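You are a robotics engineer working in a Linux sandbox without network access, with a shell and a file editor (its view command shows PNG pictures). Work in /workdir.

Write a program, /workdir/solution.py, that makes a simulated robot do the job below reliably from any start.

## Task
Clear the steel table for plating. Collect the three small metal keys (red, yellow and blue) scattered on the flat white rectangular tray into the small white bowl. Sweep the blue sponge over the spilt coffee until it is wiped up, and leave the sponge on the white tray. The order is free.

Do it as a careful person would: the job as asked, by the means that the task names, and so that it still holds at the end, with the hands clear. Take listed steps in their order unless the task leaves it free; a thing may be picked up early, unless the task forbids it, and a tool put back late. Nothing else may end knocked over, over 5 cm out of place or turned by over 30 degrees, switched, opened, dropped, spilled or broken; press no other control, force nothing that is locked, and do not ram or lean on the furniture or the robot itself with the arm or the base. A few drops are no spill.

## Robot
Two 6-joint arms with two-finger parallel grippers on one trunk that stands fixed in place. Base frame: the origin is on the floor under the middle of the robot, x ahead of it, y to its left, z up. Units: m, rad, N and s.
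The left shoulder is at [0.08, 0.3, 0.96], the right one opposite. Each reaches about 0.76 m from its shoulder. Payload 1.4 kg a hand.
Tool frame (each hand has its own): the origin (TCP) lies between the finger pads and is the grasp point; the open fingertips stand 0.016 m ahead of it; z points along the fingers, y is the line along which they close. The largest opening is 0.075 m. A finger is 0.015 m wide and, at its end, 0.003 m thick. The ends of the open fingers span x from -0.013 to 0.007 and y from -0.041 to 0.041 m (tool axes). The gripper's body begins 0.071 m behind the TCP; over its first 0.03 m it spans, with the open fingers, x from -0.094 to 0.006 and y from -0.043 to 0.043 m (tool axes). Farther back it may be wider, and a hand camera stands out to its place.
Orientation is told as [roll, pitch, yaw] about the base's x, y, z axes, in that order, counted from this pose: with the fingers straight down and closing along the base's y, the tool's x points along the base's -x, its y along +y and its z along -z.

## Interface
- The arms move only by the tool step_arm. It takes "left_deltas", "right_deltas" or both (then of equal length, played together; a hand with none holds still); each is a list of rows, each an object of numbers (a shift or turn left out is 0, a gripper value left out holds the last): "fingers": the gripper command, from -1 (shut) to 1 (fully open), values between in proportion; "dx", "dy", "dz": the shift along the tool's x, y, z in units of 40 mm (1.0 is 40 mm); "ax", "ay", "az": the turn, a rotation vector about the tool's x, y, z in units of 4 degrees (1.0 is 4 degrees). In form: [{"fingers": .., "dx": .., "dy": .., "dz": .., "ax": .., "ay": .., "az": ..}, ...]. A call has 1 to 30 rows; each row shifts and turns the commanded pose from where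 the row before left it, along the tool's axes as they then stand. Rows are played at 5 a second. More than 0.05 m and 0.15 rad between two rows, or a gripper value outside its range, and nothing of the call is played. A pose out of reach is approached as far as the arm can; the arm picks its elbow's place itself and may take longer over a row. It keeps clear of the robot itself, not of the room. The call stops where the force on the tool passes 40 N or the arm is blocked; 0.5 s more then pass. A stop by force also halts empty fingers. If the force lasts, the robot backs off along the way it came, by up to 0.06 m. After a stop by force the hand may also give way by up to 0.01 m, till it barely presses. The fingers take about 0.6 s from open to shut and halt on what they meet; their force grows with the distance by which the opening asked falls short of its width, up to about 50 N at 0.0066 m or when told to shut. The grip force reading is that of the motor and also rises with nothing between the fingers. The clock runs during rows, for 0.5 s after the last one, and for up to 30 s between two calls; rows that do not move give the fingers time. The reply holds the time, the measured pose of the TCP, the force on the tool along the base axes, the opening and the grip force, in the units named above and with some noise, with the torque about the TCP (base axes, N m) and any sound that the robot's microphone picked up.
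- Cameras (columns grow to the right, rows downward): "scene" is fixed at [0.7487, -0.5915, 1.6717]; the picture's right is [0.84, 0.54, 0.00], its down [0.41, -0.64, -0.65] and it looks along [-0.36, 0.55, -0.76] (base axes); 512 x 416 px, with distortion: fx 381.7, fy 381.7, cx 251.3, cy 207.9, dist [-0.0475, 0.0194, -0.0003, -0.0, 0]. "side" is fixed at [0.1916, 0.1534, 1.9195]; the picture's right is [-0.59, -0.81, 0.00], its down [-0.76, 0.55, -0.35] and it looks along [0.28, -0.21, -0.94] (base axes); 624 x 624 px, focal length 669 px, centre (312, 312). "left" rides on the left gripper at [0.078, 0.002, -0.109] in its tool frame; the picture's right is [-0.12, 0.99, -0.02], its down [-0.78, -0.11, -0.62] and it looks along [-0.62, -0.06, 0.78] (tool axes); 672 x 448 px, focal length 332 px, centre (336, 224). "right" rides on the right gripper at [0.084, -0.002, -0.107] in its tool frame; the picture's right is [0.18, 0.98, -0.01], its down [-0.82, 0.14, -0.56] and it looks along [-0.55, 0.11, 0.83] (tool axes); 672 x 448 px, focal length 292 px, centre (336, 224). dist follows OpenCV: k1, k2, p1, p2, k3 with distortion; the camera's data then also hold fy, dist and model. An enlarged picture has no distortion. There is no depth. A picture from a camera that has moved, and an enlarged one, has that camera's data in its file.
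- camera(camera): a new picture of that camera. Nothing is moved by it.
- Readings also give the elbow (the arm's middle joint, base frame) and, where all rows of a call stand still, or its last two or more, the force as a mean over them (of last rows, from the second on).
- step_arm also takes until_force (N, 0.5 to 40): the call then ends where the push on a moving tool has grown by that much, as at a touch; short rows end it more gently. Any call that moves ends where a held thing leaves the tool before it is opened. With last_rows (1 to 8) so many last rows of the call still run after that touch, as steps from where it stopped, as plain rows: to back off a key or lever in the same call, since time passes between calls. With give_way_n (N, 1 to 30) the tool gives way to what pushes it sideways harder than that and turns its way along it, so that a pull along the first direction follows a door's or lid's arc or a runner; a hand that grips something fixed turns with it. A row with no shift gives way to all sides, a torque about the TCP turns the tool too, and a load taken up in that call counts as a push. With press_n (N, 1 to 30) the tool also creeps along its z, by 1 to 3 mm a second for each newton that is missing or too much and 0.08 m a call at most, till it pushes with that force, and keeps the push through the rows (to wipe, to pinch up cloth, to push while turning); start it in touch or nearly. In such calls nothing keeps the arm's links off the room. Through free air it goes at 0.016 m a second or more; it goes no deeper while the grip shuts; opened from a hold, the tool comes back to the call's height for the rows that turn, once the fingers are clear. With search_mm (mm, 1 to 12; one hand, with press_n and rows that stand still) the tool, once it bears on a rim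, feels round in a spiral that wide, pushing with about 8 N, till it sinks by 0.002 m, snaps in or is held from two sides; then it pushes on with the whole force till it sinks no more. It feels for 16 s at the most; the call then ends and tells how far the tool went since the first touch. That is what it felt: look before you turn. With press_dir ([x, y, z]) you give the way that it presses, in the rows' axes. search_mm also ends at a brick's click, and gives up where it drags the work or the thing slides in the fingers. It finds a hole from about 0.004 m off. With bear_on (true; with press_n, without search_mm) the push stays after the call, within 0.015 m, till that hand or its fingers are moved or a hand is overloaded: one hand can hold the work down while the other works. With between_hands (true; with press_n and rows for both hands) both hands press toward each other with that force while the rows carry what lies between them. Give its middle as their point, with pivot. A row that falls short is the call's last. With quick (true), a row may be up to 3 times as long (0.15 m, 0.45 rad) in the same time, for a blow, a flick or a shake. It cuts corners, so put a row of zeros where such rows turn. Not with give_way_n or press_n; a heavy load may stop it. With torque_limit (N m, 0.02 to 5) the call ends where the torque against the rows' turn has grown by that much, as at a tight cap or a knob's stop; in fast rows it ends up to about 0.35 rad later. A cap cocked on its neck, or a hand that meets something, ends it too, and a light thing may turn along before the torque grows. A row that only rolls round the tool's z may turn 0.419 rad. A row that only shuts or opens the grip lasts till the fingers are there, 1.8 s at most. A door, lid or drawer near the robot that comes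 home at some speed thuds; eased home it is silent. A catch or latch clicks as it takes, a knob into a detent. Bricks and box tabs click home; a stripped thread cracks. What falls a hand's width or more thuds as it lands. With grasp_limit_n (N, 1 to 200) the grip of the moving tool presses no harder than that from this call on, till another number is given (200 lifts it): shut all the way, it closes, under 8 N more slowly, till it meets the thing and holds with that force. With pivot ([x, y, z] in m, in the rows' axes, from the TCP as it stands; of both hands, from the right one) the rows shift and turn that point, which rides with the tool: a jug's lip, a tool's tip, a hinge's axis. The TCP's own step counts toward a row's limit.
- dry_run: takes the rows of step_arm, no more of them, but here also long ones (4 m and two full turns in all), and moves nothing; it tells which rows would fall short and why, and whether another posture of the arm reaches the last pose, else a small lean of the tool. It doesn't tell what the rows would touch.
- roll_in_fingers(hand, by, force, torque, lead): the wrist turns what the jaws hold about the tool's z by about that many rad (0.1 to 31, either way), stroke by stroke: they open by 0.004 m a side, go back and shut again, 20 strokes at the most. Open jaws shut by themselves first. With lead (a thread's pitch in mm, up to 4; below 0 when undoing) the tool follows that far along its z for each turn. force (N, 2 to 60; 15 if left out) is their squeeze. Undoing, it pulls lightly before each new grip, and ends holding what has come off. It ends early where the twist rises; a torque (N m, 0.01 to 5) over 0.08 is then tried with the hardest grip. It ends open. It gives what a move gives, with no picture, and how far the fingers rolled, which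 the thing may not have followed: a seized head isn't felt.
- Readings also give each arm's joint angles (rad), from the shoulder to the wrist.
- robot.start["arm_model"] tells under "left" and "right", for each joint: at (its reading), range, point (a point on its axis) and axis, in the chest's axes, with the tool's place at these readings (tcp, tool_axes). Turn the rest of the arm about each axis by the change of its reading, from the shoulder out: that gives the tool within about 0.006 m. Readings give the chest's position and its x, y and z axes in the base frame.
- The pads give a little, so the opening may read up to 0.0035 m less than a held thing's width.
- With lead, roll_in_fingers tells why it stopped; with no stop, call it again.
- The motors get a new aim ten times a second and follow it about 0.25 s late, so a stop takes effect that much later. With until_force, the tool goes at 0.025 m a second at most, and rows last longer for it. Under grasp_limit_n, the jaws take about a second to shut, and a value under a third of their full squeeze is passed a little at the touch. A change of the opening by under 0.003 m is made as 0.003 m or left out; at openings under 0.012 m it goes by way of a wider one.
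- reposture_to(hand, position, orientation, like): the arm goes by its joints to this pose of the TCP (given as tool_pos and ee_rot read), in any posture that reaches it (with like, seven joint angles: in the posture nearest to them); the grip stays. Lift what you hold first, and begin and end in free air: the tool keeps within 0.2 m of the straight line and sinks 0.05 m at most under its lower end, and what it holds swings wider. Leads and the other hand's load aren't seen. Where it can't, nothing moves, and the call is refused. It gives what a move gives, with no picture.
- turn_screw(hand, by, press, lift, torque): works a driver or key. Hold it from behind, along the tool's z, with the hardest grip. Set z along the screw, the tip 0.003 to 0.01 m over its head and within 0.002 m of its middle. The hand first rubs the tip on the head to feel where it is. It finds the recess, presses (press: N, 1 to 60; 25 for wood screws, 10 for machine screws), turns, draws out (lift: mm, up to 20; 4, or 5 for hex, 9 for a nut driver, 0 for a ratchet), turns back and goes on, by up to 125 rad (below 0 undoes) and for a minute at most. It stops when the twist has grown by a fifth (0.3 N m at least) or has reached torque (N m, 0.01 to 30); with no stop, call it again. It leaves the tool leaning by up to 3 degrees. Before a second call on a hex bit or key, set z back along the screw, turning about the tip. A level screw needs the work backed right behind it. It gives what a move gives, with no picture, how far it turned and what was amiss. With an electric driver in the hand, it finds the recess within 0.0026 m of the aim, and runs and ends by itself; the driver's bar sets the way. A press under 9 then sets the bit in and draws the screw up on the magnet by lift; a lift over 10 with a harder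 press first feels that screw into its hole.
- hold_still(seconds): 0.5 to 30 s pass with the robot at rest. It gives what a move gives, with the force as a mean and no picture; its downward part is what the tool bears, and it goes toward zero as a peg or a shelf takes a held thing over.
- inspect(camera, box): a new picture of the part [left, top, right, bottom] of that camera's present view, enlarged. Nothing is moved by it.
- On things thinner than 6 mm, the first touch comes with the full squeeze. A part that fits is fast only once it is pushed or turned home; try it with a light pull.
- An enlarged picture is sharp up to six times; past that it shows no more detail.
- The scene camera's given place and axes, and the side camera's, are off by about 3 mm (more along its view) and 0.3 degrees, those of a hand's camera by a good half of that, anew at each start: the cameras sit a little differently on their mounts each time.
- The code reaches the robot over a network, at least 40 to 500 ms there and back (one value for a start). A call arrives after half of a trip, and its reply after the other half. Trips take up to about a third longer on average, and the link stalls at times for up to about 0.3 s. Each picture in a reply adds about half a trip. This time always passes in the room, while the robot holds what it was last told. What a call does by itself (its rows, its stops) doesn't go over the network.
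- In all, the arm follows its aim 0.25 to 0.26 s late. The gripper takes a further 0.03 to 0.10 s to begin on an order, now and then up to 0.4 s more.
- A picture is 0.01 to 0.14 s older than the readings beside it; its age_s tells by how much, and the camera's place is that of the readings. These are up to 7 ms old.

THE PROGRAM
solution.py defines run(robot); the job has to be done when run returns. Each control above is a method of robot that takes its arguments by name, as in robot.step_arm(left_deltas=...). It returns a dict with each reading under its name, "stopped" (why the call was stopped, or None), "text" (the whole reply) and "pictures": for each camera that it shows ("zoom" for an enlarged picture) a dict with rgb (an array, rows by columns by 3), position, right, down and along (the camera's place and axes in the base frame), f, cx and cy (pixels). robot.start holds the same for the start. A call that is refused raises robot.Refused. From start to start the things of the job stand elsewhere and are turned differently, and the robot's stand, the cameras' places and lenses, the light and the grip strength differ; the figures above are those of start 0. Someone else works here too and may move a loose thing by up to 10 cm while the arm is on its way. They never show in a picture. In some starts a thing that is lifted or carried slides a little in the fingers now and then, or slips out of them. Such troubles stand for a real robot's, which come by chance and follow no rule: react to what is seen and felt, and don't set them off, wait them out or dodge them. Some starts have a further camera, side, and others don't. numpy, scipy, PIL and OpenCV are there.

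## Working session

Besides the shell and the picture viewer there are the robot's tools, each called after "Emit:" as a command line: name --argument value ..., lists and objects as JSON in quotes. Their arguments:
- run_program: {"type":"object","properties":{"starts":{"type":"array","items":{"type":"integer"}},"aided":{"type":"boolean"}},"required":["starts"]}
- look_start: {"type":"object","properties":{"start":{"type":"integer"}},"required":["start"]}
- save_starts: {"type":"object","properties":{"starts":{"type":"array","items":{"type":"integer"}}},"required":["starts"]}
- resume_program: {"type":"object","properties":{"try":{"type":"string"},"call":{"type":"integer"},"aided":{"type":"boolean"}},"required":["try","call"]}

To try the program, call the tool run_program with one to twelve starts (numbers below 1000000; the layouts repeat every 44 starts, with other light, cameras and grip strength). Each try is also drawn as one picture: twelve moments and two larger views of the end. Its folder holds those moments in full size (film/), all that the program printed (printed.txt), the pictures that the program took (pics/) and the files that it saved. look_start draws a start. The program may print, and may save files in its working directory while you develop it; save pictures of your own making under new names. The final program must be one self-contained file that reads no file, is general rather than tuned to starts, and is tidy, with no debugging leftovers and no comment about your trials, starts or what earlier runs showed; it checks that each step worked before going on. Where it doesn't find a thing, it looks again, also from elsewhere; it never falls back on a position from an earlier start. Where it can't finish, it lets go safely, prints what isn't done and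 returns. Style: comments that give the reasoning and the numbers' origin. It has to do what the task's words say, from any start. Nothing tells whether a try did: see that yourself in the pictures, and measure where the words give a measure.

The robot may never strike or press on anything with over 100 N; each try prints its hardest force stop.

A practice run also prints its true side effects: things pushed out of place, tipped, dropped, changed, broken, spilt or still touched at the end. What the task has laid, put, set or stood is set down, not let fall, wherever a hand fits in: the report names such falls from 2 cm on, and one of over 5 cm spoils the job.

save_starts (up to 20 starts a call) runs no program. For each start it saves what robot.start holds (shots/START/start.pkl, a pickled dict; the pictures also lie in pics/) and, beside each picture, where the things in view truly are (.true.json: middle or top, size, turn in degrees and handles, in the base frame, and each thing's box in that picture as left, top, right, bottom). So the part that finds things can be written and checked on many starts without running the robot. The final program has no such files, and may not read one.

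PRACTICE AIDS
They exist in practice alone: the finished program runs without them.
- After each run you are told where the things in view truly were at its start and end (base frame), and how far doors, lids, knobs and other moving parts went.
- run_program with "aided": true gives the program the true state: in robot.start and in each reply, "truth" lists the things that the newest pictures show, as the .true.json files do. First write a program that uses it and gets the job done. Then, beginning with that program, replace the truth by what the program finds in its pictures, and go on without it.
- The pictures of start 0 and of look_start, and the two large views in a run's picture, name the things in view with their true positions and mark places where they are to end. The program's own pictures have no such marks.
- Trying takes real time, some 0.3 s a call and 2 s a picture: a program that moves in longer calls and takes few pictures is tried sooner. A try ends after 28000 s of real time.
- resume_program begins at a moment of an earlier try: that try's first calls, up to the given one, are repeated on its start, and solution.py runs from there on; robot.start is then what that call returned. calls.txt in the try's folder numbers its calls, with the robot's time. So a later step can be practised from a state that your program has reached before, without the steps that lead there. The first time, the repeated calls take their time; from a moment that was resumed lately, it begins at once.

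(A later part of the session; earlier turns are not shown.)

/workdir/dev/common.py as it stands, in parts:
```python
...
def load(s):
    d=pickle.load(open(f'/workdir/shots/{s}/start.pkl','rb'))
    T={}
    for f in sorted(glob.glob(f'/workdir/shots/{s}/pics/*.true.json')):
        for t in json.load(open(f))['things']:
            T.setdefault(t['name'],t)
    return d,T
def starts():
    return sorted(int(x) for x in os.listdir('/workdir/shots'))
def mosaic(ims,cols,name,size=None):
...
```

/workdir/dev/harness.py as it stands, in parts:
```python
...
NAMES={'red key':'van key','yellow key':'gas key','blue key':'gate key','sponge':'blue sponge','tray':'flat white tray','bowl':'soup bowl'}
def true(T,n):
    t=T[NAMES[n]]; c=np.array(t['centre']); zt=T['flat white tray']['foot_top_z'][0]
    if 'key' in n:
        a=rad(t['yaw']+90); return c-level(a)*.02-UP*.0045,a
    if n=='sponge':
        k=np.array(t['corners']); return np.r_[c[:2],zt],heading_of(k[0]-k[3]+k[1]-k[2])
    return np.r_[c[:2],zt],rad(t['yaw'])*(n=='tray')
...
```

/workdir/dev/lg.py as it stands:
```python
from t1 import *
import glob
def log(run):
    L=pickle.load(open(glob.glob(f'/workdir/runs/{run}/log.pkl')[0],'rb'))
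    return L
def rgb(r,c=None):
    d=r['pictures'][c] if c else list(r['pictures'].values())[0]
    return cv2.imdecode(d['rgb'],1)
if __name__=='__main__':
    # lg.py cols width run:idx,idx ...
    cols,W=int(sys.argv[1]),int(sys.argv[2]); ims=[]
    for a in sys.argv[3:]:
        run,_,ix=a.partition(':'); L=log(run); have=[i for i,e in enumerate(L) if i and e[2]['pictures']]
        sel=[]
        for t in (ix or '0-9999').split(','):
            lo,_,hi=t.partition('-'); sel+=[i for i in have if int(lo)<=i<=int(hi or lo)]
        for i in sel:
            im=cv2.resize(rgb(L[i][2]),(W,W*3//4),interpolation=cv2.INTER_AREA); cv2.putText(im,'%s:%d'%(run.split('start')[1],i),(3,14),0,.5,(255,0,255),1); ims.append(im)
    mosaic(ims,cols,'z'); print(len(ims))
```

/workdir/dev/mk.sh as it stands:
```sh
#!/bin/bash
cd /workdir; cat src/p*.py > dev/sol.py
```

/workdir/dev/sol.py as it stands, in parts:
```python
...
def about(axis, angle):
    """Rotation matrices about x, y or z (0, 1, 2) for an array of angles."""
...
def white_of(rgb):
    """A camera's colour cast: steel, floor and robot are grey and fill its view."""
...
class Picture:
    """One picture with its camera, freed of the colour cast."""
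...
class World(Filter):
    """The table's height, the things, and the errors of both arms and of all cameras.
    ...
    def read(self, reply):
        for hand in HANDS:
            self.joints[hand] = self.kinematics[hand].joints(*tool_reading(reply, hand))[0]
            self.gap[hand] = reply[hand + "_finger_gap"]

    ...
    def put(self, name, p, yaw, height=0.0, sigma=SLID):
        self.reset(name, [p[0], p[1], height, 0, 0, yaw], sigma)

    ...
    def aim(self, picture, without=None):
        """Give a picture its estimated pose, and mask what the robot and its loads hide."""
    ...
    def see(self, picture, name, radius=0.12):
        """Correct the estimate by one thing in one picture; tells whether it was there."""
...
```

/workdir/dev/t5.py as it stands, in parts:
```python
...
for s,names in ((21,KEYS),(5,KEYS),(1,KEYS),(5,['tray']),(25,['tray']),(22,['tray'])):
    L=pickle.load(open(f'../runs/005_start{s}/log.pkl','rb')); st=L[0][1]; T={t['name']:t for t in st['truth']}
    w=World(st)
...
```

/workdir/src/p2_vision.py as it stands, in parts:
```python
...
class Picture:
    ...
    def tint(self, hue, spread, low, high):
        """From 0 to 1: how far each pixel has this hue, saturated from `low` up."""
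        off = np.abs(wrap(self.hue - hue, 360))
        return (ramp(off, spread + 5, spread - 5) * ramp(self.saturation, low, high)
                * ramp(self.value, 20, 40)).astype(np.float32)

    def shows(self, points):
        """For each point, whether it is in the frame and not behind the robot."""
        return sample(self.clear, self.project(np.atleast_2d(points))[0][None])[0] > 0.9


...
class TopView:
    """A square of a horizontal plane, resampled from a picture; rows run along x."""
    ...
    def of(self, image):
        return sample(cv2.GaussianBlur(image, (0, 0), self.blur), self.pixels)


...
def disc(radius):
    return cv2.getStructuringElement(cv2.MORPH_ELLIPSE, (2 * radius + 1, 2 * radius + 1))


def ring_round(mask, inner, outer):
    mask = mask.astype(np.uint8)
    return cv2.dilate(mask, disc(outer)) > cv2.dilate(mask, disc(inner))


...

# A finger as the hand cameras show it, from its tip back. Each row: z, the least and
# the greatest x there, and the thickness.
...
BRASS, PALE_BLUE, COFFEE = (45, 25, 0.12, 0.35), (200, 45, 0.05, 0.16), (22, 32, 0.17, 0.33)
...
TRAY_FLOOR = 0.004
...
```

Emit:
run_program --starts '[0,18]' --aided true

```text
start 0: the program ran to its end; ended at 149 s after 99 calls; force stops 0; side effects: sponge is still touched; picture: runs/007_start0/film.png
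truly, at the start (base frame, m): van key middle [0.404, -0.122, 0.889], turned 9.0 degrees; soup bowl middle [0.548, -0.312, 0.908], turned -86.0 degrees; gas key middle [0.458, -0.142, 0.889], turned -7.0 degrees; gate key middle [0.472, -0.058, 0.889], turned 45.0 degrees; blue sponge middle [0.483, 0.273, 0.898]; flat white tray middle [0.481, -0.073, 0.886], turned 1.0 degrees; plating table left drawer middle [0.548, -0.255, 0.742], slid to 0.0 (shut 0.0, open 0.4); dinner plate middle [0.579, -0.596, 0.889], turned -34.0 degrees; dinner plate middle [0.579, -0.596, 0.895], turned -34.0 degrees; dinner plate middle [0.579, -0.596, 0.902], turned -34.0 degrees; dinner plate middle [0.579, -0.596, 0.908], turned -34.0 degrees; dinner plate middle [0.579, -0.596, 0.915], turned -34.0 degrees; dinner plate middle [0.579, -0.596, 0.921], turned -34.0 degrees; onion middle [0.358, 0.556, 0.545], turned -134.0 degrees
truly, at the end (base frame, m): van key middle [0.407, -0.118, 0.889], turned 8.0 degrees; soup bowl middle [0.548, -0.312, 0.908], turned -86.0 degrees; gas key middle [0.455, -0.15, 0.889], turned 29.0 degrees; gate key middle [0.473, -0.054, 0.889], turned 46.0 degrees; blue sponge middle [0.292, 0.3, 1.003]; flat white tray middle [0.483, -0.069, 0.886], turned 2.0 degrees; plating table left drawer middle [0.548, -0.255, 0.742], slid to 0.0 (shut 0.0, open 0.4)
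truly, parts that move: plating table left drawer slides from 0 (shut) to 400 (open) mm: 0 at the start, 0 to 0 on the way, 0 at the end
.02*k,0])),pace=SLOW); x.show(h,'drag')
                           ~~~~~^^^^^^^^^^^^^^^^^^^^^^^^^^^^^^^
  File "solution.py", line 931, in grasp
    q,ok=w.motors(h,p+d+UP*z-A@[0,0,.016]+UP*.0017,A); assert ok; return q
                                                              ^^
AssertionError

start 18: the program ran to its end; ended at 133 s after 85 calls; force stops 0; side effects: white tray was pushed out of place; sponge is still touched; sponge was laid on the spill, not wiped over it; picture: runs/007_start18/film.png
truly, at the start (base frame, m): van key middle [0.462, -0.117, 0.897], turned 18.0 degrees; soup bowl middle [0.555, -0.293, 0.917], turned 90.0 degrees; gas key middle [0.406, -0.072, 0.897], turned 8.0 degrees; gate key middle [0.447, -0.021, 0.897], turned -116.0 degrees; blue sponge middle [0.476, 0.3, 0.906]; flat white tray middle [0.479, -0.036, 0.895], turned 2.0 degrees; spoon middle [0.379, -0.225, 0.72], turned -89.0 degrees; spoon middle [0.427, -0.224, 0.72], turned -92.0 degrees; plating table left drawer middle [0.457, -0.23, 0.75], slid to 0.075 (shut 0.0, open 0.4); spoon middle [0.477, -0.222, 0.72], turned -90.0 degrees; dinner plate middle [0.486, -0.501, 0.897], turned -58.0 degrees; dinner plate middle [0.486, -0.501, 0.904], turned -58.0 degrees; dinner plate middle [0.486, -0.501, 0.91], turned -58.0 degrees; dinner plate middle [0.486, -0.501, 0.917], turned -58.0 degrees; dinner plate middle [0.486, -0.501, 0.923], turned -58.0 degrees; dinner plate middle [0.486, -0.501, 0.93], turned -58.0 degrees
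truly, at the end (base frame, m): van key middle [0.484, 0.024, 0.897], turned 98.0 degrees; soup bowl middle [0.555, -0.293, 0.917], turned 90.0 degrees; gas key middle [0.415, -0.05, 0.897], turned 83.0 degrees; gate key middle [0.407, 0.026, 0.897], turned -70.0 degrees; blue sponge middle [0.48, 0.301, 0.909]; flat white tray middle [0.412, 0.029, 0.895], turned 60.0 degrees; plating table left drawer middle [0.457, -0.23, 0.75], slid to 0.075 (shut 0.0, open 0.4); water bottle middle [0.805, 0.535, 1.053], turned -165.0 degrees; spoon middle [0.379, -0.225, 0.72], turned -89.0 degrees
truly, parts that move: plating table left drawer slides from 0 (shut) to 400 (open) mm: 75 at the start, 75 to 75 on the way, 75 at the end
```

```bash
cd /workdir; cut -c1-200 runs/007_start0/trace.txt | grep -v '^[0-9]* look'; cut -c1-200 runs/007_start18/trace.txt | grep -E 'gap t|T |shut|stop|drag'; cd dev; python lg.py 6 300 007_start0:8-36 007_start18:8-36
```

```text
11 down t 15.6 lag [ 0.5 -0.5  4.8] low 16.9 F [-0.2, 0.1, 2.7] gap 0.075 0.1 
12 gap t 17.1 lag [ 2.2 -1.0  5.0] low 17.2 F [-0.7, 0.1, 1.0] gap 0.0416 7.3 
13   T sponge {'centre': [0.484, 0.273, 0.899], 'corners': [[0.536, 0.24, 0.901], [0.535, 0.307, 0.897], [0.432, 0.305, 0.901], [0.433, 0.238, 0.901]], 'top_z': 0.916}
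14 to [0, -0.015, 0.02] t 19.0 lag [-2.0  0.5 -4.1] low 28.0 F [-0.3, 1.2, -1.7] gap 0.0414 6.9 
15 to [0, -0.015, -0.002] t 20.4 lag [ 3.0 -0.5 10.5] low 20.7 F [0.6, 0.2, 2.1] gap 0.0414 7.1 
16 to [0.06, -0.015, -0.002] t 22.5 lag [-0.8 -2.7  9.1] low 19.3 F [-5.6, 0.0, 0.4] gap 0.0414 7.3 
17 to [0.12, -0.015, -0.002] t 25.0 lag [-0.1 -2.2 10.9] low 21.0 F [-5.8, 0.8, -0.7] gap 0.0414 7.6 
18   T sponge {'centre': [0.602, 0.256, 0.899], 'corners': [[0.653, 0.222, 0.887], [0.651, 0.292, 0.887], [0.55, 0.289, 0.901], [0.551, 0.222, 0.901]], 'top_z': 0.918}
19 to [0.06, -0.015, -0.002] t 27.9 lag [11.2 -0.3  9.3] low 19.5 F [5.8, -0.2, 1.5] gap 0.0414 7.2 
20 to [0, -0.015, -0.002] t 30.0 lag [12.0 -1.5  9.1] low 19.3 F [4.5, -0.3, 2.2] gap 0.0414 7.6 
22 to [0, -0.015, -0.007] t 31.5 lag [13.1 -1.4 12.7] low 18.0 F [3.7, 0.4, 4.1] gap 0.0414 7.5 
23 to [0.06, -0.015, -0.007] t 33.6 lag [ 0.8 -3.3 12.7] low 17.9 F [-6.9, -1.0, 1.1] gap 0.0414 6.9 
24 to [0.12, -0.015, -0.007] t 36.2 lag [ 0.9 -3.2 13.9] low 19.1 F [-7.1, 0.0, 0.3] gap 0.0414 7.1 
25   T sponge {'centre': [0.603, 0.255, 0.899], 'corners': [[0.653, 0.221, 0.886], [0.653, 0.289, 0.898], [0.55, 0.288, 0.901], [0.552, 0.22, 0.901]], 'top_z': 0.917}
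26 to [0.06, -0.015, -0.007] t 39.0 lag [15.0 -0.6 13.2] low 18.5 F [6.9, 0.4, 3.6] gap 0.0414 7.9 
27 to [0, -0.015, -0.007] t 41.2 lag [16.2 -1.0 13.1] low 18.4 F [5.3, 0.0, 2.8] gap 0.0414 7.4 
29 to [0, -0.015, -0.012] t 42.6 lag [16.8 -1.3 16.4] low 16.7 F [7.7, -0.3, 4.2] gap 0.0416 7.5 
30 to [0.06, -0.015, -0.012] t 44.8 lag [ 2.4 -3.3 16.1] low 16.3 F [-7.1, -0.5, 2.5] gap 0.0416 8.2 
31 to [0.12, -0.015, -0.012] t 47.3 lag [ 1.1 -3.6 17.4] low 17.5 F [-8.8, 0.5, 1.0] gap 0.0414 7.3 
32   T sponge {'centre': [0.603, 0.255, 0.899], 'corners': [[0.654, 0.221, 0.885], [0.653, 0.289, 0.897], [0.551, 0.287, 0.901], [0.552, 0.22, 0.901]], 'top_z': 0.917}
33 to [0.06, -0.015, -0.012] t 50.2 lag [19.0 -1.6 17.0] low 17.4 F [6.3, 0.3, 4.2] gap 0.0414 7.4 
34 to [0, -0.015, -0.012] t 52.3 lag [20.6 -1.8 16.7] low 17.1 F [4.9, 0.4, 2.8] gap 0.0414 7.3 
36 up t 54.6 lag [-1.4  0.3 -4.8] low 115.1 F [-4.3, 0.8, -4.3] gap 0.0414 6.8 
40   T red key {'centre': [0.404, -0.122, 0.889], 'yaw': 9.0, 'tilt': 0, 'foot_top_z': [0.884, 0.893]}
47 pre t 75.4 lag [-0.0  0.2  0.7] low 18.7 F [5.4, 0.2, 0.3] gap 0.045 0.1 
48 z 0.003 t 76.7 lag [0.4 0.6 4.8] low 11.6 F [4.5, 0.6, 3.0] gap 0.045 0.0 
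49 z 0.000 t 77.8 lag [0.5 0.6 7.7] low 11.4 F [4.2, 0.2, 5.3] gap 0.045 0.2 
50 z -0.004 t 79.0 lag [ 0.3  0.6 11.4] low 11.1 F [4.8, 1.1, 7.6] gap 0.045 0.1 
51 shut t 80.3 lag [-1.9  1.0 11.1] low 10.9 F [1.6, 0.3, 3.6] gap 0.0266 49.9 
52 up t 81.6 lag [-3.5  0.8 -5.4] low 34.5 F [0.3, 0.5, -2.7] gap 0.0266 50.2 
53   T red key {'centre': [0.401, -0.12, 0.911], 'yaw': 8.0, 'tilt': 1, 'foot_top_z': [0.906, 0.916]}
58   T red key {'centre': [0.406, -0.118, 0.889], 'yaw': 8.0, 'tilt': 0, 'foot_top_z': [0.884, 0.893]}
60   T yellow key {'centre': [0.46, -0.139, 0.889], 'yaw': -7.0, 'tilt': 0, 'foot_top_z': [0.884, 0.893]}
63 pre t 99.7 lag [0.3 0.2 0.2] low 18.5 F [2.0, 0.8, 1.8] gap 0.0656 0.1 
64 z 0.003 t 101.0 lag [1.3 0.8 2.9] low 10.0 F [1.1, 0.0, 2.4] gap 0.0656 0.1 
65 z 0.000 t 102.1 lag [0.6 0.5 3.3] low 7.4 F [2.1, 0.2, 1.2] gap 0.0656 0.1 
66 z -0.004 t 103.3 lag [0.2 0.7 4.4] low 4.4 F [1.3, 0.1, 2.6] gap 0.0656 0.0 
67 shut t 105.1 lag [-0.6 -0.0  4.2] low 4.4 F [-4.5, -2.9, 0.9] gap 0.027 49.3 
68 up t 106.5 lag [-1.1 -0.6 -4.5] low 35.4 F [-1.5, -1.5, -2.6] gap 0.0269 48.9 
69   T yellow key {'centre': [0.453, -0.151, 0.919], 'yaw': 28.0, 'tilt': 1, 'foot_top_z': [0.914, 0.924]}
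74   T yellow key {'centre': [0.455, -0.15, 0.889], 'yaw': 29.0, 'tilt': 0, 'foot_top_z': [0.884, 0.893]}
76   T blue key {'centre': [0.474, -0.055, 0.889], 'yaw': 46.0, 'tilt': 0, 'foot_top_z': [0.884, 0.893]}
82 pre t 125.0 lag [-0.7  0.5  0.2] low 18.5 F [-0.3, -0.7, -2.1] gap 0.0659 0.0 
83 z 0.003 t 126.3 lag [1.7 1.9 7.5] low 14.8 F [2.5, 1.0, 1.3] gap 0.0659 0.1 
84 z 0.000 t 127.5 lag [1.3 1.6 7.6] low 11.7 F [2.9, 1.5, 1.2] gap 0.0659 0.0 
85 z -0.004 t 128.6 lag [1.0 1.6 8.2] low 8.3 F [1.8, 1.3, 2.1] gap 0.0659 0.1 
86 shut t 130.0 lag [1.4 2.2 7.6] low 7.9 F [-0.2, -0.8, 0.6] gap 0.0515 49.4 
87 up t 131.3 lag [-0.6  0.7 -2.6] low 37.4 F [-0.6, -0.6, -2.6] gap 0.0515 49.9 
88   T blue key {'centre': [0.471, -0.055, 0.917], 'yaw': 46.0, 'tilt': 1, 'foot_top_z': [0.912, 0.923]}
93   T blue key {'centre': [0.473, -0.054, 0.889], 'yaw': 46.0, 'tilt': 0, 'foot_top_z': [0.884, 0.893]}
97 press t 145.1 lag [0.8 1.0 5.4] low 14.1 F [6.0, 4.8, 2.9] gap 0.0 38.5 
98 drag t 146.8 lag [ 1.4  1.0 11.9] low 20.7 F [-6.2, -6.1, -1.0] gap 0.0 38.4 
99 drag t 148.7 lag [ 2.7  0.2 12.2] low 21.0 F [-8.5, -7.2, -2.6] gap 0.0 38.6 
99 Traceback (most recent call last):
  File "solution.py", line 902, in run
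    try: experiment(x)
         ~~~~~~~~~~^^^
  File "solution.py", line 907, in experiment
    try: f(x)
         ~^^^
  File "solution.py", line 940, in keys
    for k in (1,2,3): a.go(grasp(.0045,d=np.array([0,.02*k,0])),pace=SLOW); x.show(h,'drag')
                           ~~~~~^^^^^^^^^^^^^^^^^^^^^^^^^^^^^^^
  File "solution.py", line 931, in grasp
    q,ok=w.motors(h,p+d+UP*z-A@[0,0,.016]+UP*.0017,A); assert ok; return q
                                                              ^^
AssertionError

9 the left arm stopped: stopped in row 2 (left hand): the held thing left the tool; the commanded pose is now the measured one
12   T red key {'centre': [0.462, -0.117, 0.897], 'yaw': 18.0, 'tilt': 0, 'foot_top_z': [0.893, 0.902]}
23 shut t 39.0 lag [-0.4  1.6  4.9] low 4.9 F [1.8, -0.4, 3.3] gap 0.0266 54.5 
25   T red key {'centre': [0.461, -0.116, 0.932], 'yaw': 18.0, 'tilt': 0, 'foot_top_z': [0.928, 0.937]}
30   T red key {'centre': [0.461, -0.115, 0.897], 'yaw': 18.0, 'tilt': 0, 'foot_top_z': [0.893, 0.902]}
33   T yellow key {'centre': [0.41, -0.071, 0.897], 'yaw': 9.0, 'tilt': 0, 'foot_top_z': [0.893, 0.902]}
44 shut t 71.6 lag [ 6.5 -1.8 13.4] low 13.4 F [1.5, 2.4, 4.1] gap 0.0 42.5 
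46   T yellow key {'centre': [0.401, -0.064, 0.897], 'yaw': 59.0, 'tilt': 0, 'foot_top_z': [0.893, 0.902]}
51   T yellow key {'centre': [0.409, -0.05, 0.897], 'yaw': 83.0, 'tilt': 0, 'foot_top_z': [0.893, 0.902]}
53   T blue key {'centre': [0.406, 0.026, 0.897], 'yaw': -70.0, 'tilt': 0, 'foot_top_z': [0.893, 0.902]}
67 shut t 106.6 lag [0.2 2.7 5.7] low 5.8 F [0.5, 0.5, 3.3] gap 0.0514 54.8 
69   T blue key {'centre': [0.402, 0.024, 0.921], 'yaw': -70.0, 'tilt': 2, 'foot_top_z': [0.915, 0.927]}
74   T blue key {'centre': [0.406, 0.025, 0.897], 'yaw': -70.0, 'tilt': 0, 'foot_top_z': [0.893, 0.902]}
81 drag t 126.7 lag [0.9 0.6 9.1] low 17.8 F [-2.1, -4.0, -0.7] gap 0.0 42.1 
82 drag t 128.4 lag [-0.0  0.3  8.9] low 17.5 F [-5.0, -7.2, -1.9] gap 0.0 42.3 
83 drag t 130.1 lag [ 0.0  0.1 11.0] low 19.6 F [-3.7, -5.7, -1.7] gap 0.0 41.7 
85   T blue key {'centre': [0.407, 0.026, 0.897], 'yaw': -70.0, 'tilt': 0, 'foot_top_z': [0.893, 0.902]}
85   T tray {'centre': [0.412, 0.029, 0.895], 'yaw': 60.0, 'tilt': 0, 'foot_top_z': [0.889, 0.901]}
14
```

View /workdir/view/z.png

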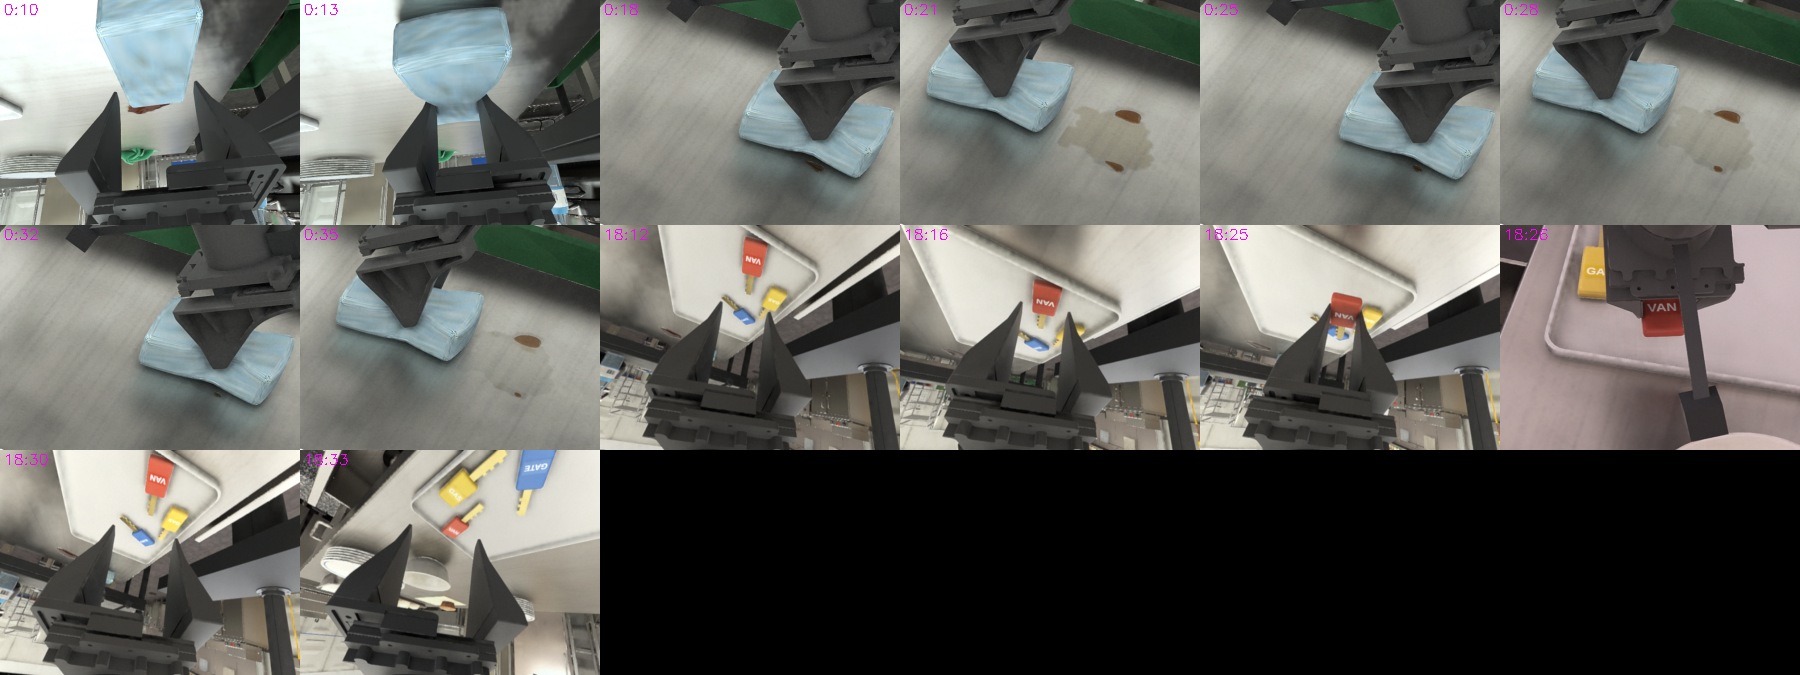

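```bash
cd /workdir/dev; ls -l --time-style=full-iso ../runs/007_start*/ | grep -E 'log.pkl|solution|film.png'; python -c "
from lg import *
L=log('007_start18')
r=L[9][2]; print(r['left_finger_gap'],r['left_finger_force'],r['time_s'],L[10][2]['left_finger_gap'],L[10][2]['left_finger_force'])
for i in range(31,52):
    r=L[i][2]
    if 'time_s' in r: print(i,r['time_s'],r['right_tool_pos'],np.degrees(r['right_ee_rot']),len(L[i][1]['right_deltas']),[(t['centre'],t['yaw']) for t in r['truth'] if 'tray' in t['name']])
print(set(k for e in L for k in e[2]))
"
```

```text
-rw-r--r-- 1 agent agent  1351238 1970-01-01 00:00:00.000000000 +0000 film.png
-rw-r--r-- 1 agent agent 10521341 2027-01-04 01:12:20.166807059 +0000 log.pkl
-rw-r--r-- 1 agent agent    45067 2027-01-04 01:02:22.239506175 +0000 solution.py
-rw-r--r-- 1 agent agent 1418642 1970-01-01 00:00:00.000000000 +0000 film.png
-rw-r--r-- 1 agent agent 8995529 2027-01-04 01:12:24.422807214 +0000 log.pkl
-rw-r--r-- 1 agent agent   45067 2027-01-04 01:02:32.411728768 +0000 solution.py
0.0273 15.1 16.2 0.0262 15.9
31 54.8 [0.3999, -0.0821, 0.9792] [ -0.8 -24.2 -45.1] 30 [([0.483, -0.032, 0.895], 4.0)]
32 55.9 [0.3999, -0.082, 0.9793] [ -0.8 -24.2 -45.1] 1 [([0.483, -0.032, 0.895], 4.0)]
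34 59.6 [0.4039, -0.0816, 0.919] [  0.3 -24.4 -44.9] 4 [([0.483, -0.032, 0.895], 4.0)]
35 60.6 [0.4043, -0.0846, 0.9198] [ -0.2 -24.4 -44.8] 1 [([0.483, -0.032, 0.895], 4.0)]
36 61.7 [0.4075, -0.0831, 0.9273] [  1.3 -24.6 -44.9] 1 [([0.483, -0.032, 0.895], 4.0)]
38 63.6 [0.4085, -0.0831, 0.928] [  1.4 -24.7 -44.9] 2 [([0.483, -0.032, 0.895], 4.0)]
39 64.7 [0.4098, -0.0828, 0.9259] [  1.9 -24.7 -45.5] 1 [([0.483, -0.032, 0.895], 4.0)]
40 65.8 [0.4084, -0.0838, 0.9262] [  1.6 -24.6 -45.5] 1 [([0.483, -0.032, 0.895], 4.0)]
41 67.3 [0.4071, -0.0846, 0.9172] [  1.4 -24.6 -45.4] 3 [([0.483, -0.032, 0.895], 4.0)]
42 68.6 [0.4073, -0.0847, 0.9169] [  1.4 -24.6 -45.5] 2 [([0.483, -0.032, 0.895], 4.0)]
43 69.9 [0.4073, -0.0848, 0.9169] [  1.7 -24.7 -45.6] 2 [([0.483, -0.032, 0.895], 4.0)]
44 71.6 [0.4142, -0.0849, 0.9202] [  3.3 -25.7 -46.7] 2 [([0.405, 0.029, 0.895], 60.0)]
45 73.0 [0.4084, -0.0883, 0.9442] [  1.2 -25.2 -45.7] 3 [([0.405, 0.029, 0.895], 60.0)]
48 76.3 [0.4102, -0.0864, 0.9193] [  2.3 -25.3 -46.2] 7 [([0.405, 0.029, 0.895], 60.0)]
49 78.0 [0.4087, -0.0868, 0.9173] [  1.8 -25.0 -45.8] 2 [([0.405, 0.029, 0.895], 60.0)]
50 79.8 [0.4079, -0.0878, 0.9936] [  1.8 -25.0 -45.8] 5 [([0.405, 0.029, 0.895], 60.0)]
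{'stopped in row 2 (left hand)', 'right_joint angles', 'right_mean force', 'left_ft_force', 'stopped', 'time_s', 'left_joint angles', 'right_ee_rot', 'taken', "right joints allow a turn about the tool's z of", 'left_finger_gap', 'left_tool_pos', 'left_ft_torque', 'pictures', 'left_ee_rot', '5.94 times; it has an f, cx and cy of its own', 'left_elbow', 'arm_model', '6.00 times; it has an f, cx and cy of its own', 'right_finger_force', 'right_elbow', 'right_ft_force', 'chest axes', 'right_finger_gap', 'right_ft_torque', 'right_tool_pos', 'text', 'truth', 'left_finger_force', 'left_mean force', 'chest position', "left joints allow a turn about the tool's z of", '6.01 times; it has an f, cx and cy of its own'}
```

```bash
cd /workdir/dev; ls ../runs/007_start0/film; python -c "
from lg import *
L=log('007_start0')
ims=[rgb(L[i][2])[150:380,220:512] for i in (21,28,35)]+[rgb(L[37][2])]
f=sorted(glob.glob('../runs/007_start0/film/*'))
ims+=[rgb(L[53][2]),rgb(L[88][2])]
mosaic(ims,3,'z',(560,420))
for i in (21,28,35):
    p=Picture('scene',dict(L[i][2]['pictures']['zoom'],rgb=rgb(L[i][2])),white_of(rgb(L[0][2],'scene'))); print([(p.rgb[v-4:v+4,u-4:u+4].mean((0,1))) for u,v in ((370,255),(370,340),(480,280),(390,212))])
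"
```

```text
00_0s.png
01_13s.png
02_25s.png
03_41s.png
04_52s.png
05_65s.png
06_75s.png
07_88s.png
08_101s.png
09_121s.png
10_136s.png
11_149s.png
[array([145.4, 141.0, 131.3], dtype=float32), array([133.2, 132.3, 132.3], dtype=float32), array([167.3, 164.5, 163.9], dtype=float32), array([99.0, 68.4, 47.3], dtype=float32)]
[array([152.0, 149.5, 143.8], dtype=float32), array([132.5, 131.8, 131.2], dtype=float32), array([166.8, 164.3, 163.1], dtype=float32), array([98.5, 67.1, 46.3], dtype=float32)]
[array([153.3, 152.1, 149.0], dtype=float32), array([132.9, 131.9, 132.0], dtype=float32), array([166.8, 164.0, 163.3], dtype=float32), array([110.6,  87.2,  66.5], dtype=float32)]
```

View /workdir/view/z.png

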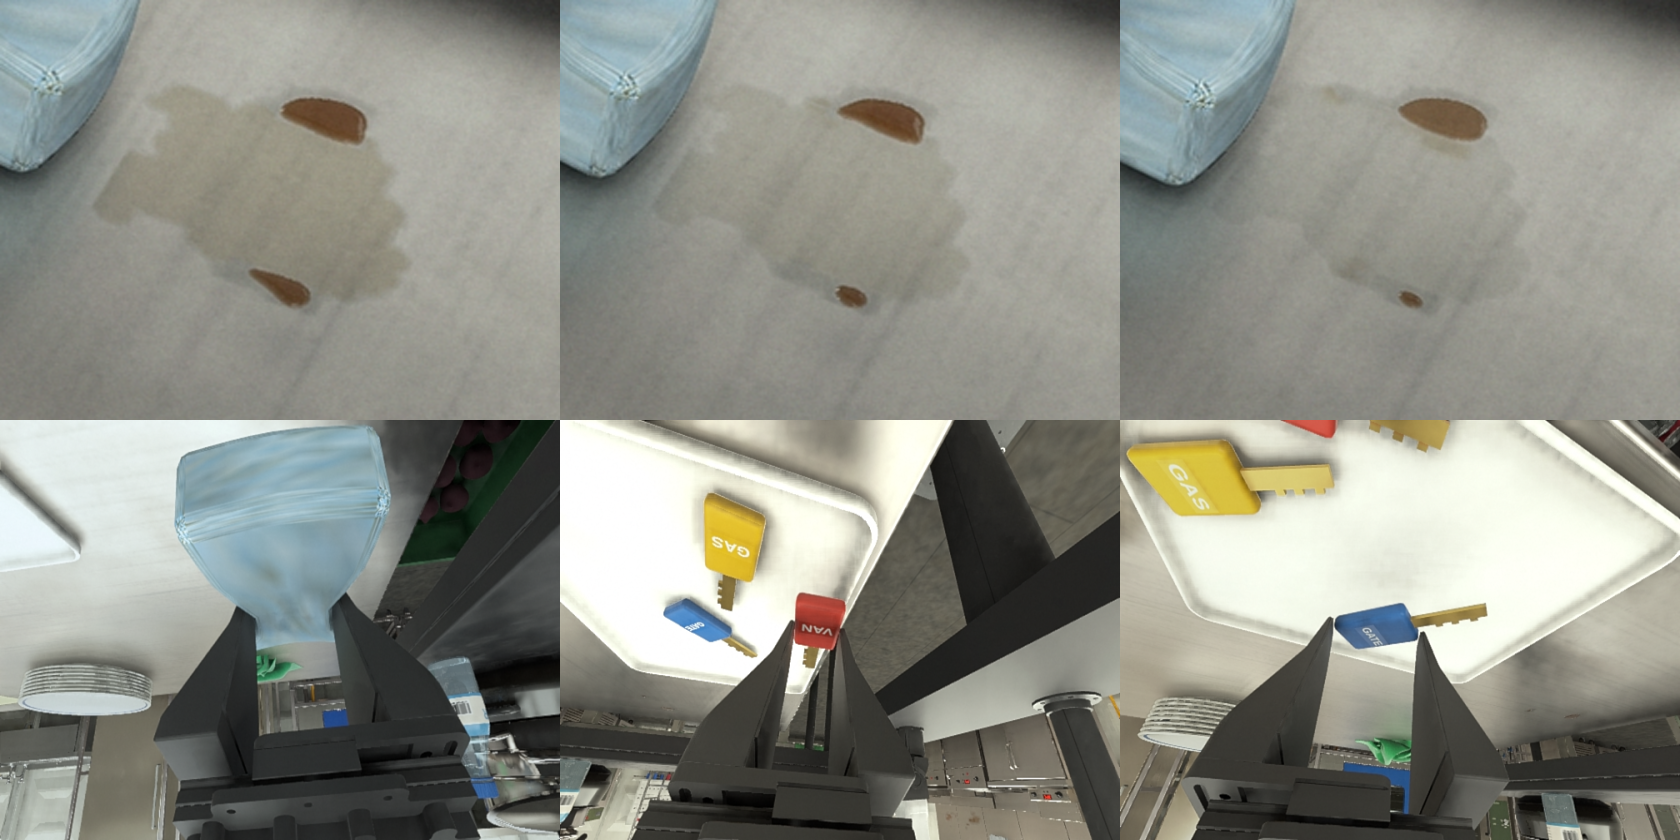

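```bash
cd /workdir && python - <<'E'
s=open('src/p2_vision.py').read()
a=s.index("# A finger as the hand cameras")
s=s[:a]+'''def patches(mask):
    count, labels = cv2.connectedComponents(mask.astype(np.uint8))
    return [labels == k for k in range(1, count)]


def stains(picture, centre, radius):
    """Brown patches of 8 to 80 cm2 with bare steel all round, each as an array of points."""
    view = TopView(picture, centre, radius, STAIN_CELL)
    brown = ((view.of(picture.tint(*COFFEE)) > 0.5) & view.clear).astype(np.uint8)
    brown = cv2.morphologyEx(brown, cv2.MORPH_CLOSE, disc(3))  # over the highlights
    brown = cv2.morphologyEx(brown, cv2.MORPH_OPEN, disc(2))
    saturation, value = view.of(picture.saturation), view.of(picture.value)
    found = []
    for patch in patches(brown):
        if 8e-4 < patch.sum() * STAIN_CELL**2 < 80e-4:
            steel = (saturation < 0.2) & (value > 0.75 * np.median(value[patch])) & view.clear
            if steel[ring_round(patch, 3, 9)].mean() > 0.6:
                found.append(view.points[patch])
    return found


def traces(picture, stain):
    """What is left of a stain, as points, and the share of its place that the picture shows."""
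    view = TopView(picture, stain.mean(0), 0.1, STAIN_CELL)
    place = np.zeros(view.clear.shape, np.uint8)
    cells = np.round((stain - view.points[0, 0])[:, :2] / STAIN_CELL).astype(int)
    place[tuple(np.clip(cells, 0, len(place) - 1).T)] = 1
    clear = cv2.erode(view.clear.astype(np.uint8), disc(2)) > 0
    around = ring_round(place, 8, 16) & clear
    if not around.any():
        return stain[:0], 0.0
    rgb = cv2.GaussianBlur(view.of(picture.rgb), (0, 0), 1.0)
    brown = (rgb[..., 0] - rgb[..., 2]) / (rgb[..., 0] + rgb[..., 2] + 30)
    # Standing coffee measures 0.3, the film that a single stroke leaves 0.045. The
    # sponge's blue reflection may tinge the steel, so its warmer part is the measure.
    left = (brown > np.percentile(brown[around], 70) + 0.035) & clear
    return view.points[left & (cv2.dilate(place, disc(8)) > 0)], clear[place > 0].mean()


STAIN_CELL = 0.002

'''+s[a:]
open('src/p2_vision.py','w').write(s)
E
cd dev; ./mk.sh; cat > t6.py <<'E'
from lg import *
def fmt(S,p,a): return ','.join('%d/%d:%d'%(*(((s.mean(0)-p)@about(2,a))[:2]*100).round(),len(s)*.04) for s in S) or '-'
for s in starts():
    st,T=load(s); w=World(st); p,a=true(T,'sponge')
    print(s,*[fmt(stains(w.aim(w.cameras[c]),p,.25),p,a) for c in w.fixed],end=' | ')
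print()
for s in (1,2,5,11,13,17,18,21,22,25,26,31):
    L=pickle.load(open(f'../runs/005_start{s}/log.pkl','rb')); st=L[0][1]; T={t['name']:t for t in st['truth']}
    w=World(st); o=[]
    for n in NAMES: p,a=true(T,n); w.put(n,p,a,TRAY_FLOOR*('key' in n))
    p,a=true(T,'sponge')
    for i,(tag,r,_) in enumerate(L):
        if 'left_tool_pos' in r: w.read(r); continue
        (c,d),=r['pictures'].items()
        if c=='zoom':
            if i<4: continue
            c='scene'
        if tag[1:] in('sponge','stain'):
            pic=Picture(c,d,w.white[c]); w.see(pic,'sponge'); o.append(tag[:3]+' '+fmt(stains(w.aim(pic),w.place('sponge'),.25),p,a))
    print(s,*o)
L=log('007_start0'); 
def dec(r): return dict(r,pictures={c:dict(d,rgb=cv2.imdecode(d['rgb'],1)) for c,d in r['pictures'].items()})
st=dec(L[0][2]); w=World(st); S=stains(w.aim(w.cameras['scene']),np.array([.6,.26,.88]),.1)[0]
for i in (21,28,35):
    w.read(L[i-1][2]); left,share=traces(w.aim(Picture('scene',dec(L[i][2])['pictures']['zoom'],w.white['scene'])),S); print(len(S)*.04,len(left)*.04,share)
E
python t6.py
```

```text
0 12/-2:34 12/-2:35 | 1 11/-22:15,12/-2:30 10/-23:11,12/-2:35 | 2 12/-2:36 13/-2:36 | 3 6/-24:14,11/-2:36 7/-25:8,12/-2:37 | 4 12/-2:37 12/-2:37 | 5 12/-2:36 12/-2:37 | 6 12/-2:33 12/-2:36 | 7 12/-1:35 12/-2:36 | 8 12/-2:36 12/-2:37 | 9 12/-2:35 12/-2:35 | 10 12/-2:35 9/-22:15,12/-2:35 | 11 -19/-20:10,12/-2:33 12/-2:36 | 12 12/-2:37 12/-2:37 | 13 -6/-23:14,11/-2:35 -5/-23:12,12/-2:35 | 14 12/-2:33 12/-2:33 | 15 12/-2:37 12/-2:37 | 16 12/-2:33,17/-25:18 12/-2:37 | 17 12/-2:36 12/-2:35 | 18 12/-2:31 12/-2:34 | 19 12/-2:36 12/-2:35 | 21 10/-3:21 -16/-11:8,12/-2:34 | 22 12/-2:36 12/-2:37 | 23 5/-24:8,12/-3:33 12/-2:35 | 24 7/-22:14,12/-2:34 8/-22:12,12/-2:36,21/16:16 | 25 12/-1:37,13/-20:14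 12/-2:35 | 26 11/-2:32,15/-19:10 12/-2:35,16/-20:13 | 27 11/-3:35 12/-2:37 | 28 -4/-23:11,12/-2:34 -4/-22:14,12/-2:34 | 29 12/-2:35 -15/-11:10,12/-2:36 | 30 12/-2:36 12/-2:36 | 31 12/-2:36 11/-2:36 | 
1 zsp 13/-1:36 hsp 11/-23:10,13/-2:22 hsp 12/-23:9 hst 11/-23:10,13/-1:34
2 zsp 12/-2:37 hsp 13/-2:26 hsp - hst 12/-2:36
5 zsp 12/-2:38 hsp 13/-2:26 hsp - hst 12/-2:37
11 zsp 12/-1:35 hsp 13/-1:24 hsp - hst 12/-1:36
13 zsp 11/-2:37 hsp 12/-2:23 hsp - hst 11/-2:35
17 zsp 11/-2:37 hsp 12/-2:19 hsp - hst 11/-2:34
18 zsp 13/-1:36 hsp 13/-1:23 hsp - hst 13/-2:36
21 zsp 11/-1:32 hsp 12/-2:22 hsp - hst 12/-1:35
22 zsp 12/-2:37 hsp 12/-2:24 hsp - hst 12/-2:36
25 zsp 11/-1:37 hsp 12/-1:26,13/-20:14 hsp 13/-20:12 hst 12/-2:36,13/-21:11
26 zsp 11/-2:36 hsp 12/-2:22,16/-20:14 hsp 16/-20:16 hst 12/-2:34,16/-20:15
31 zsp 12/-2:37 hsp 12/-2:29 hsp - hst 12/-2:34
34.24 28.28 1.0
34.24 4.4 1.0
34.24 4.32 1.0
```

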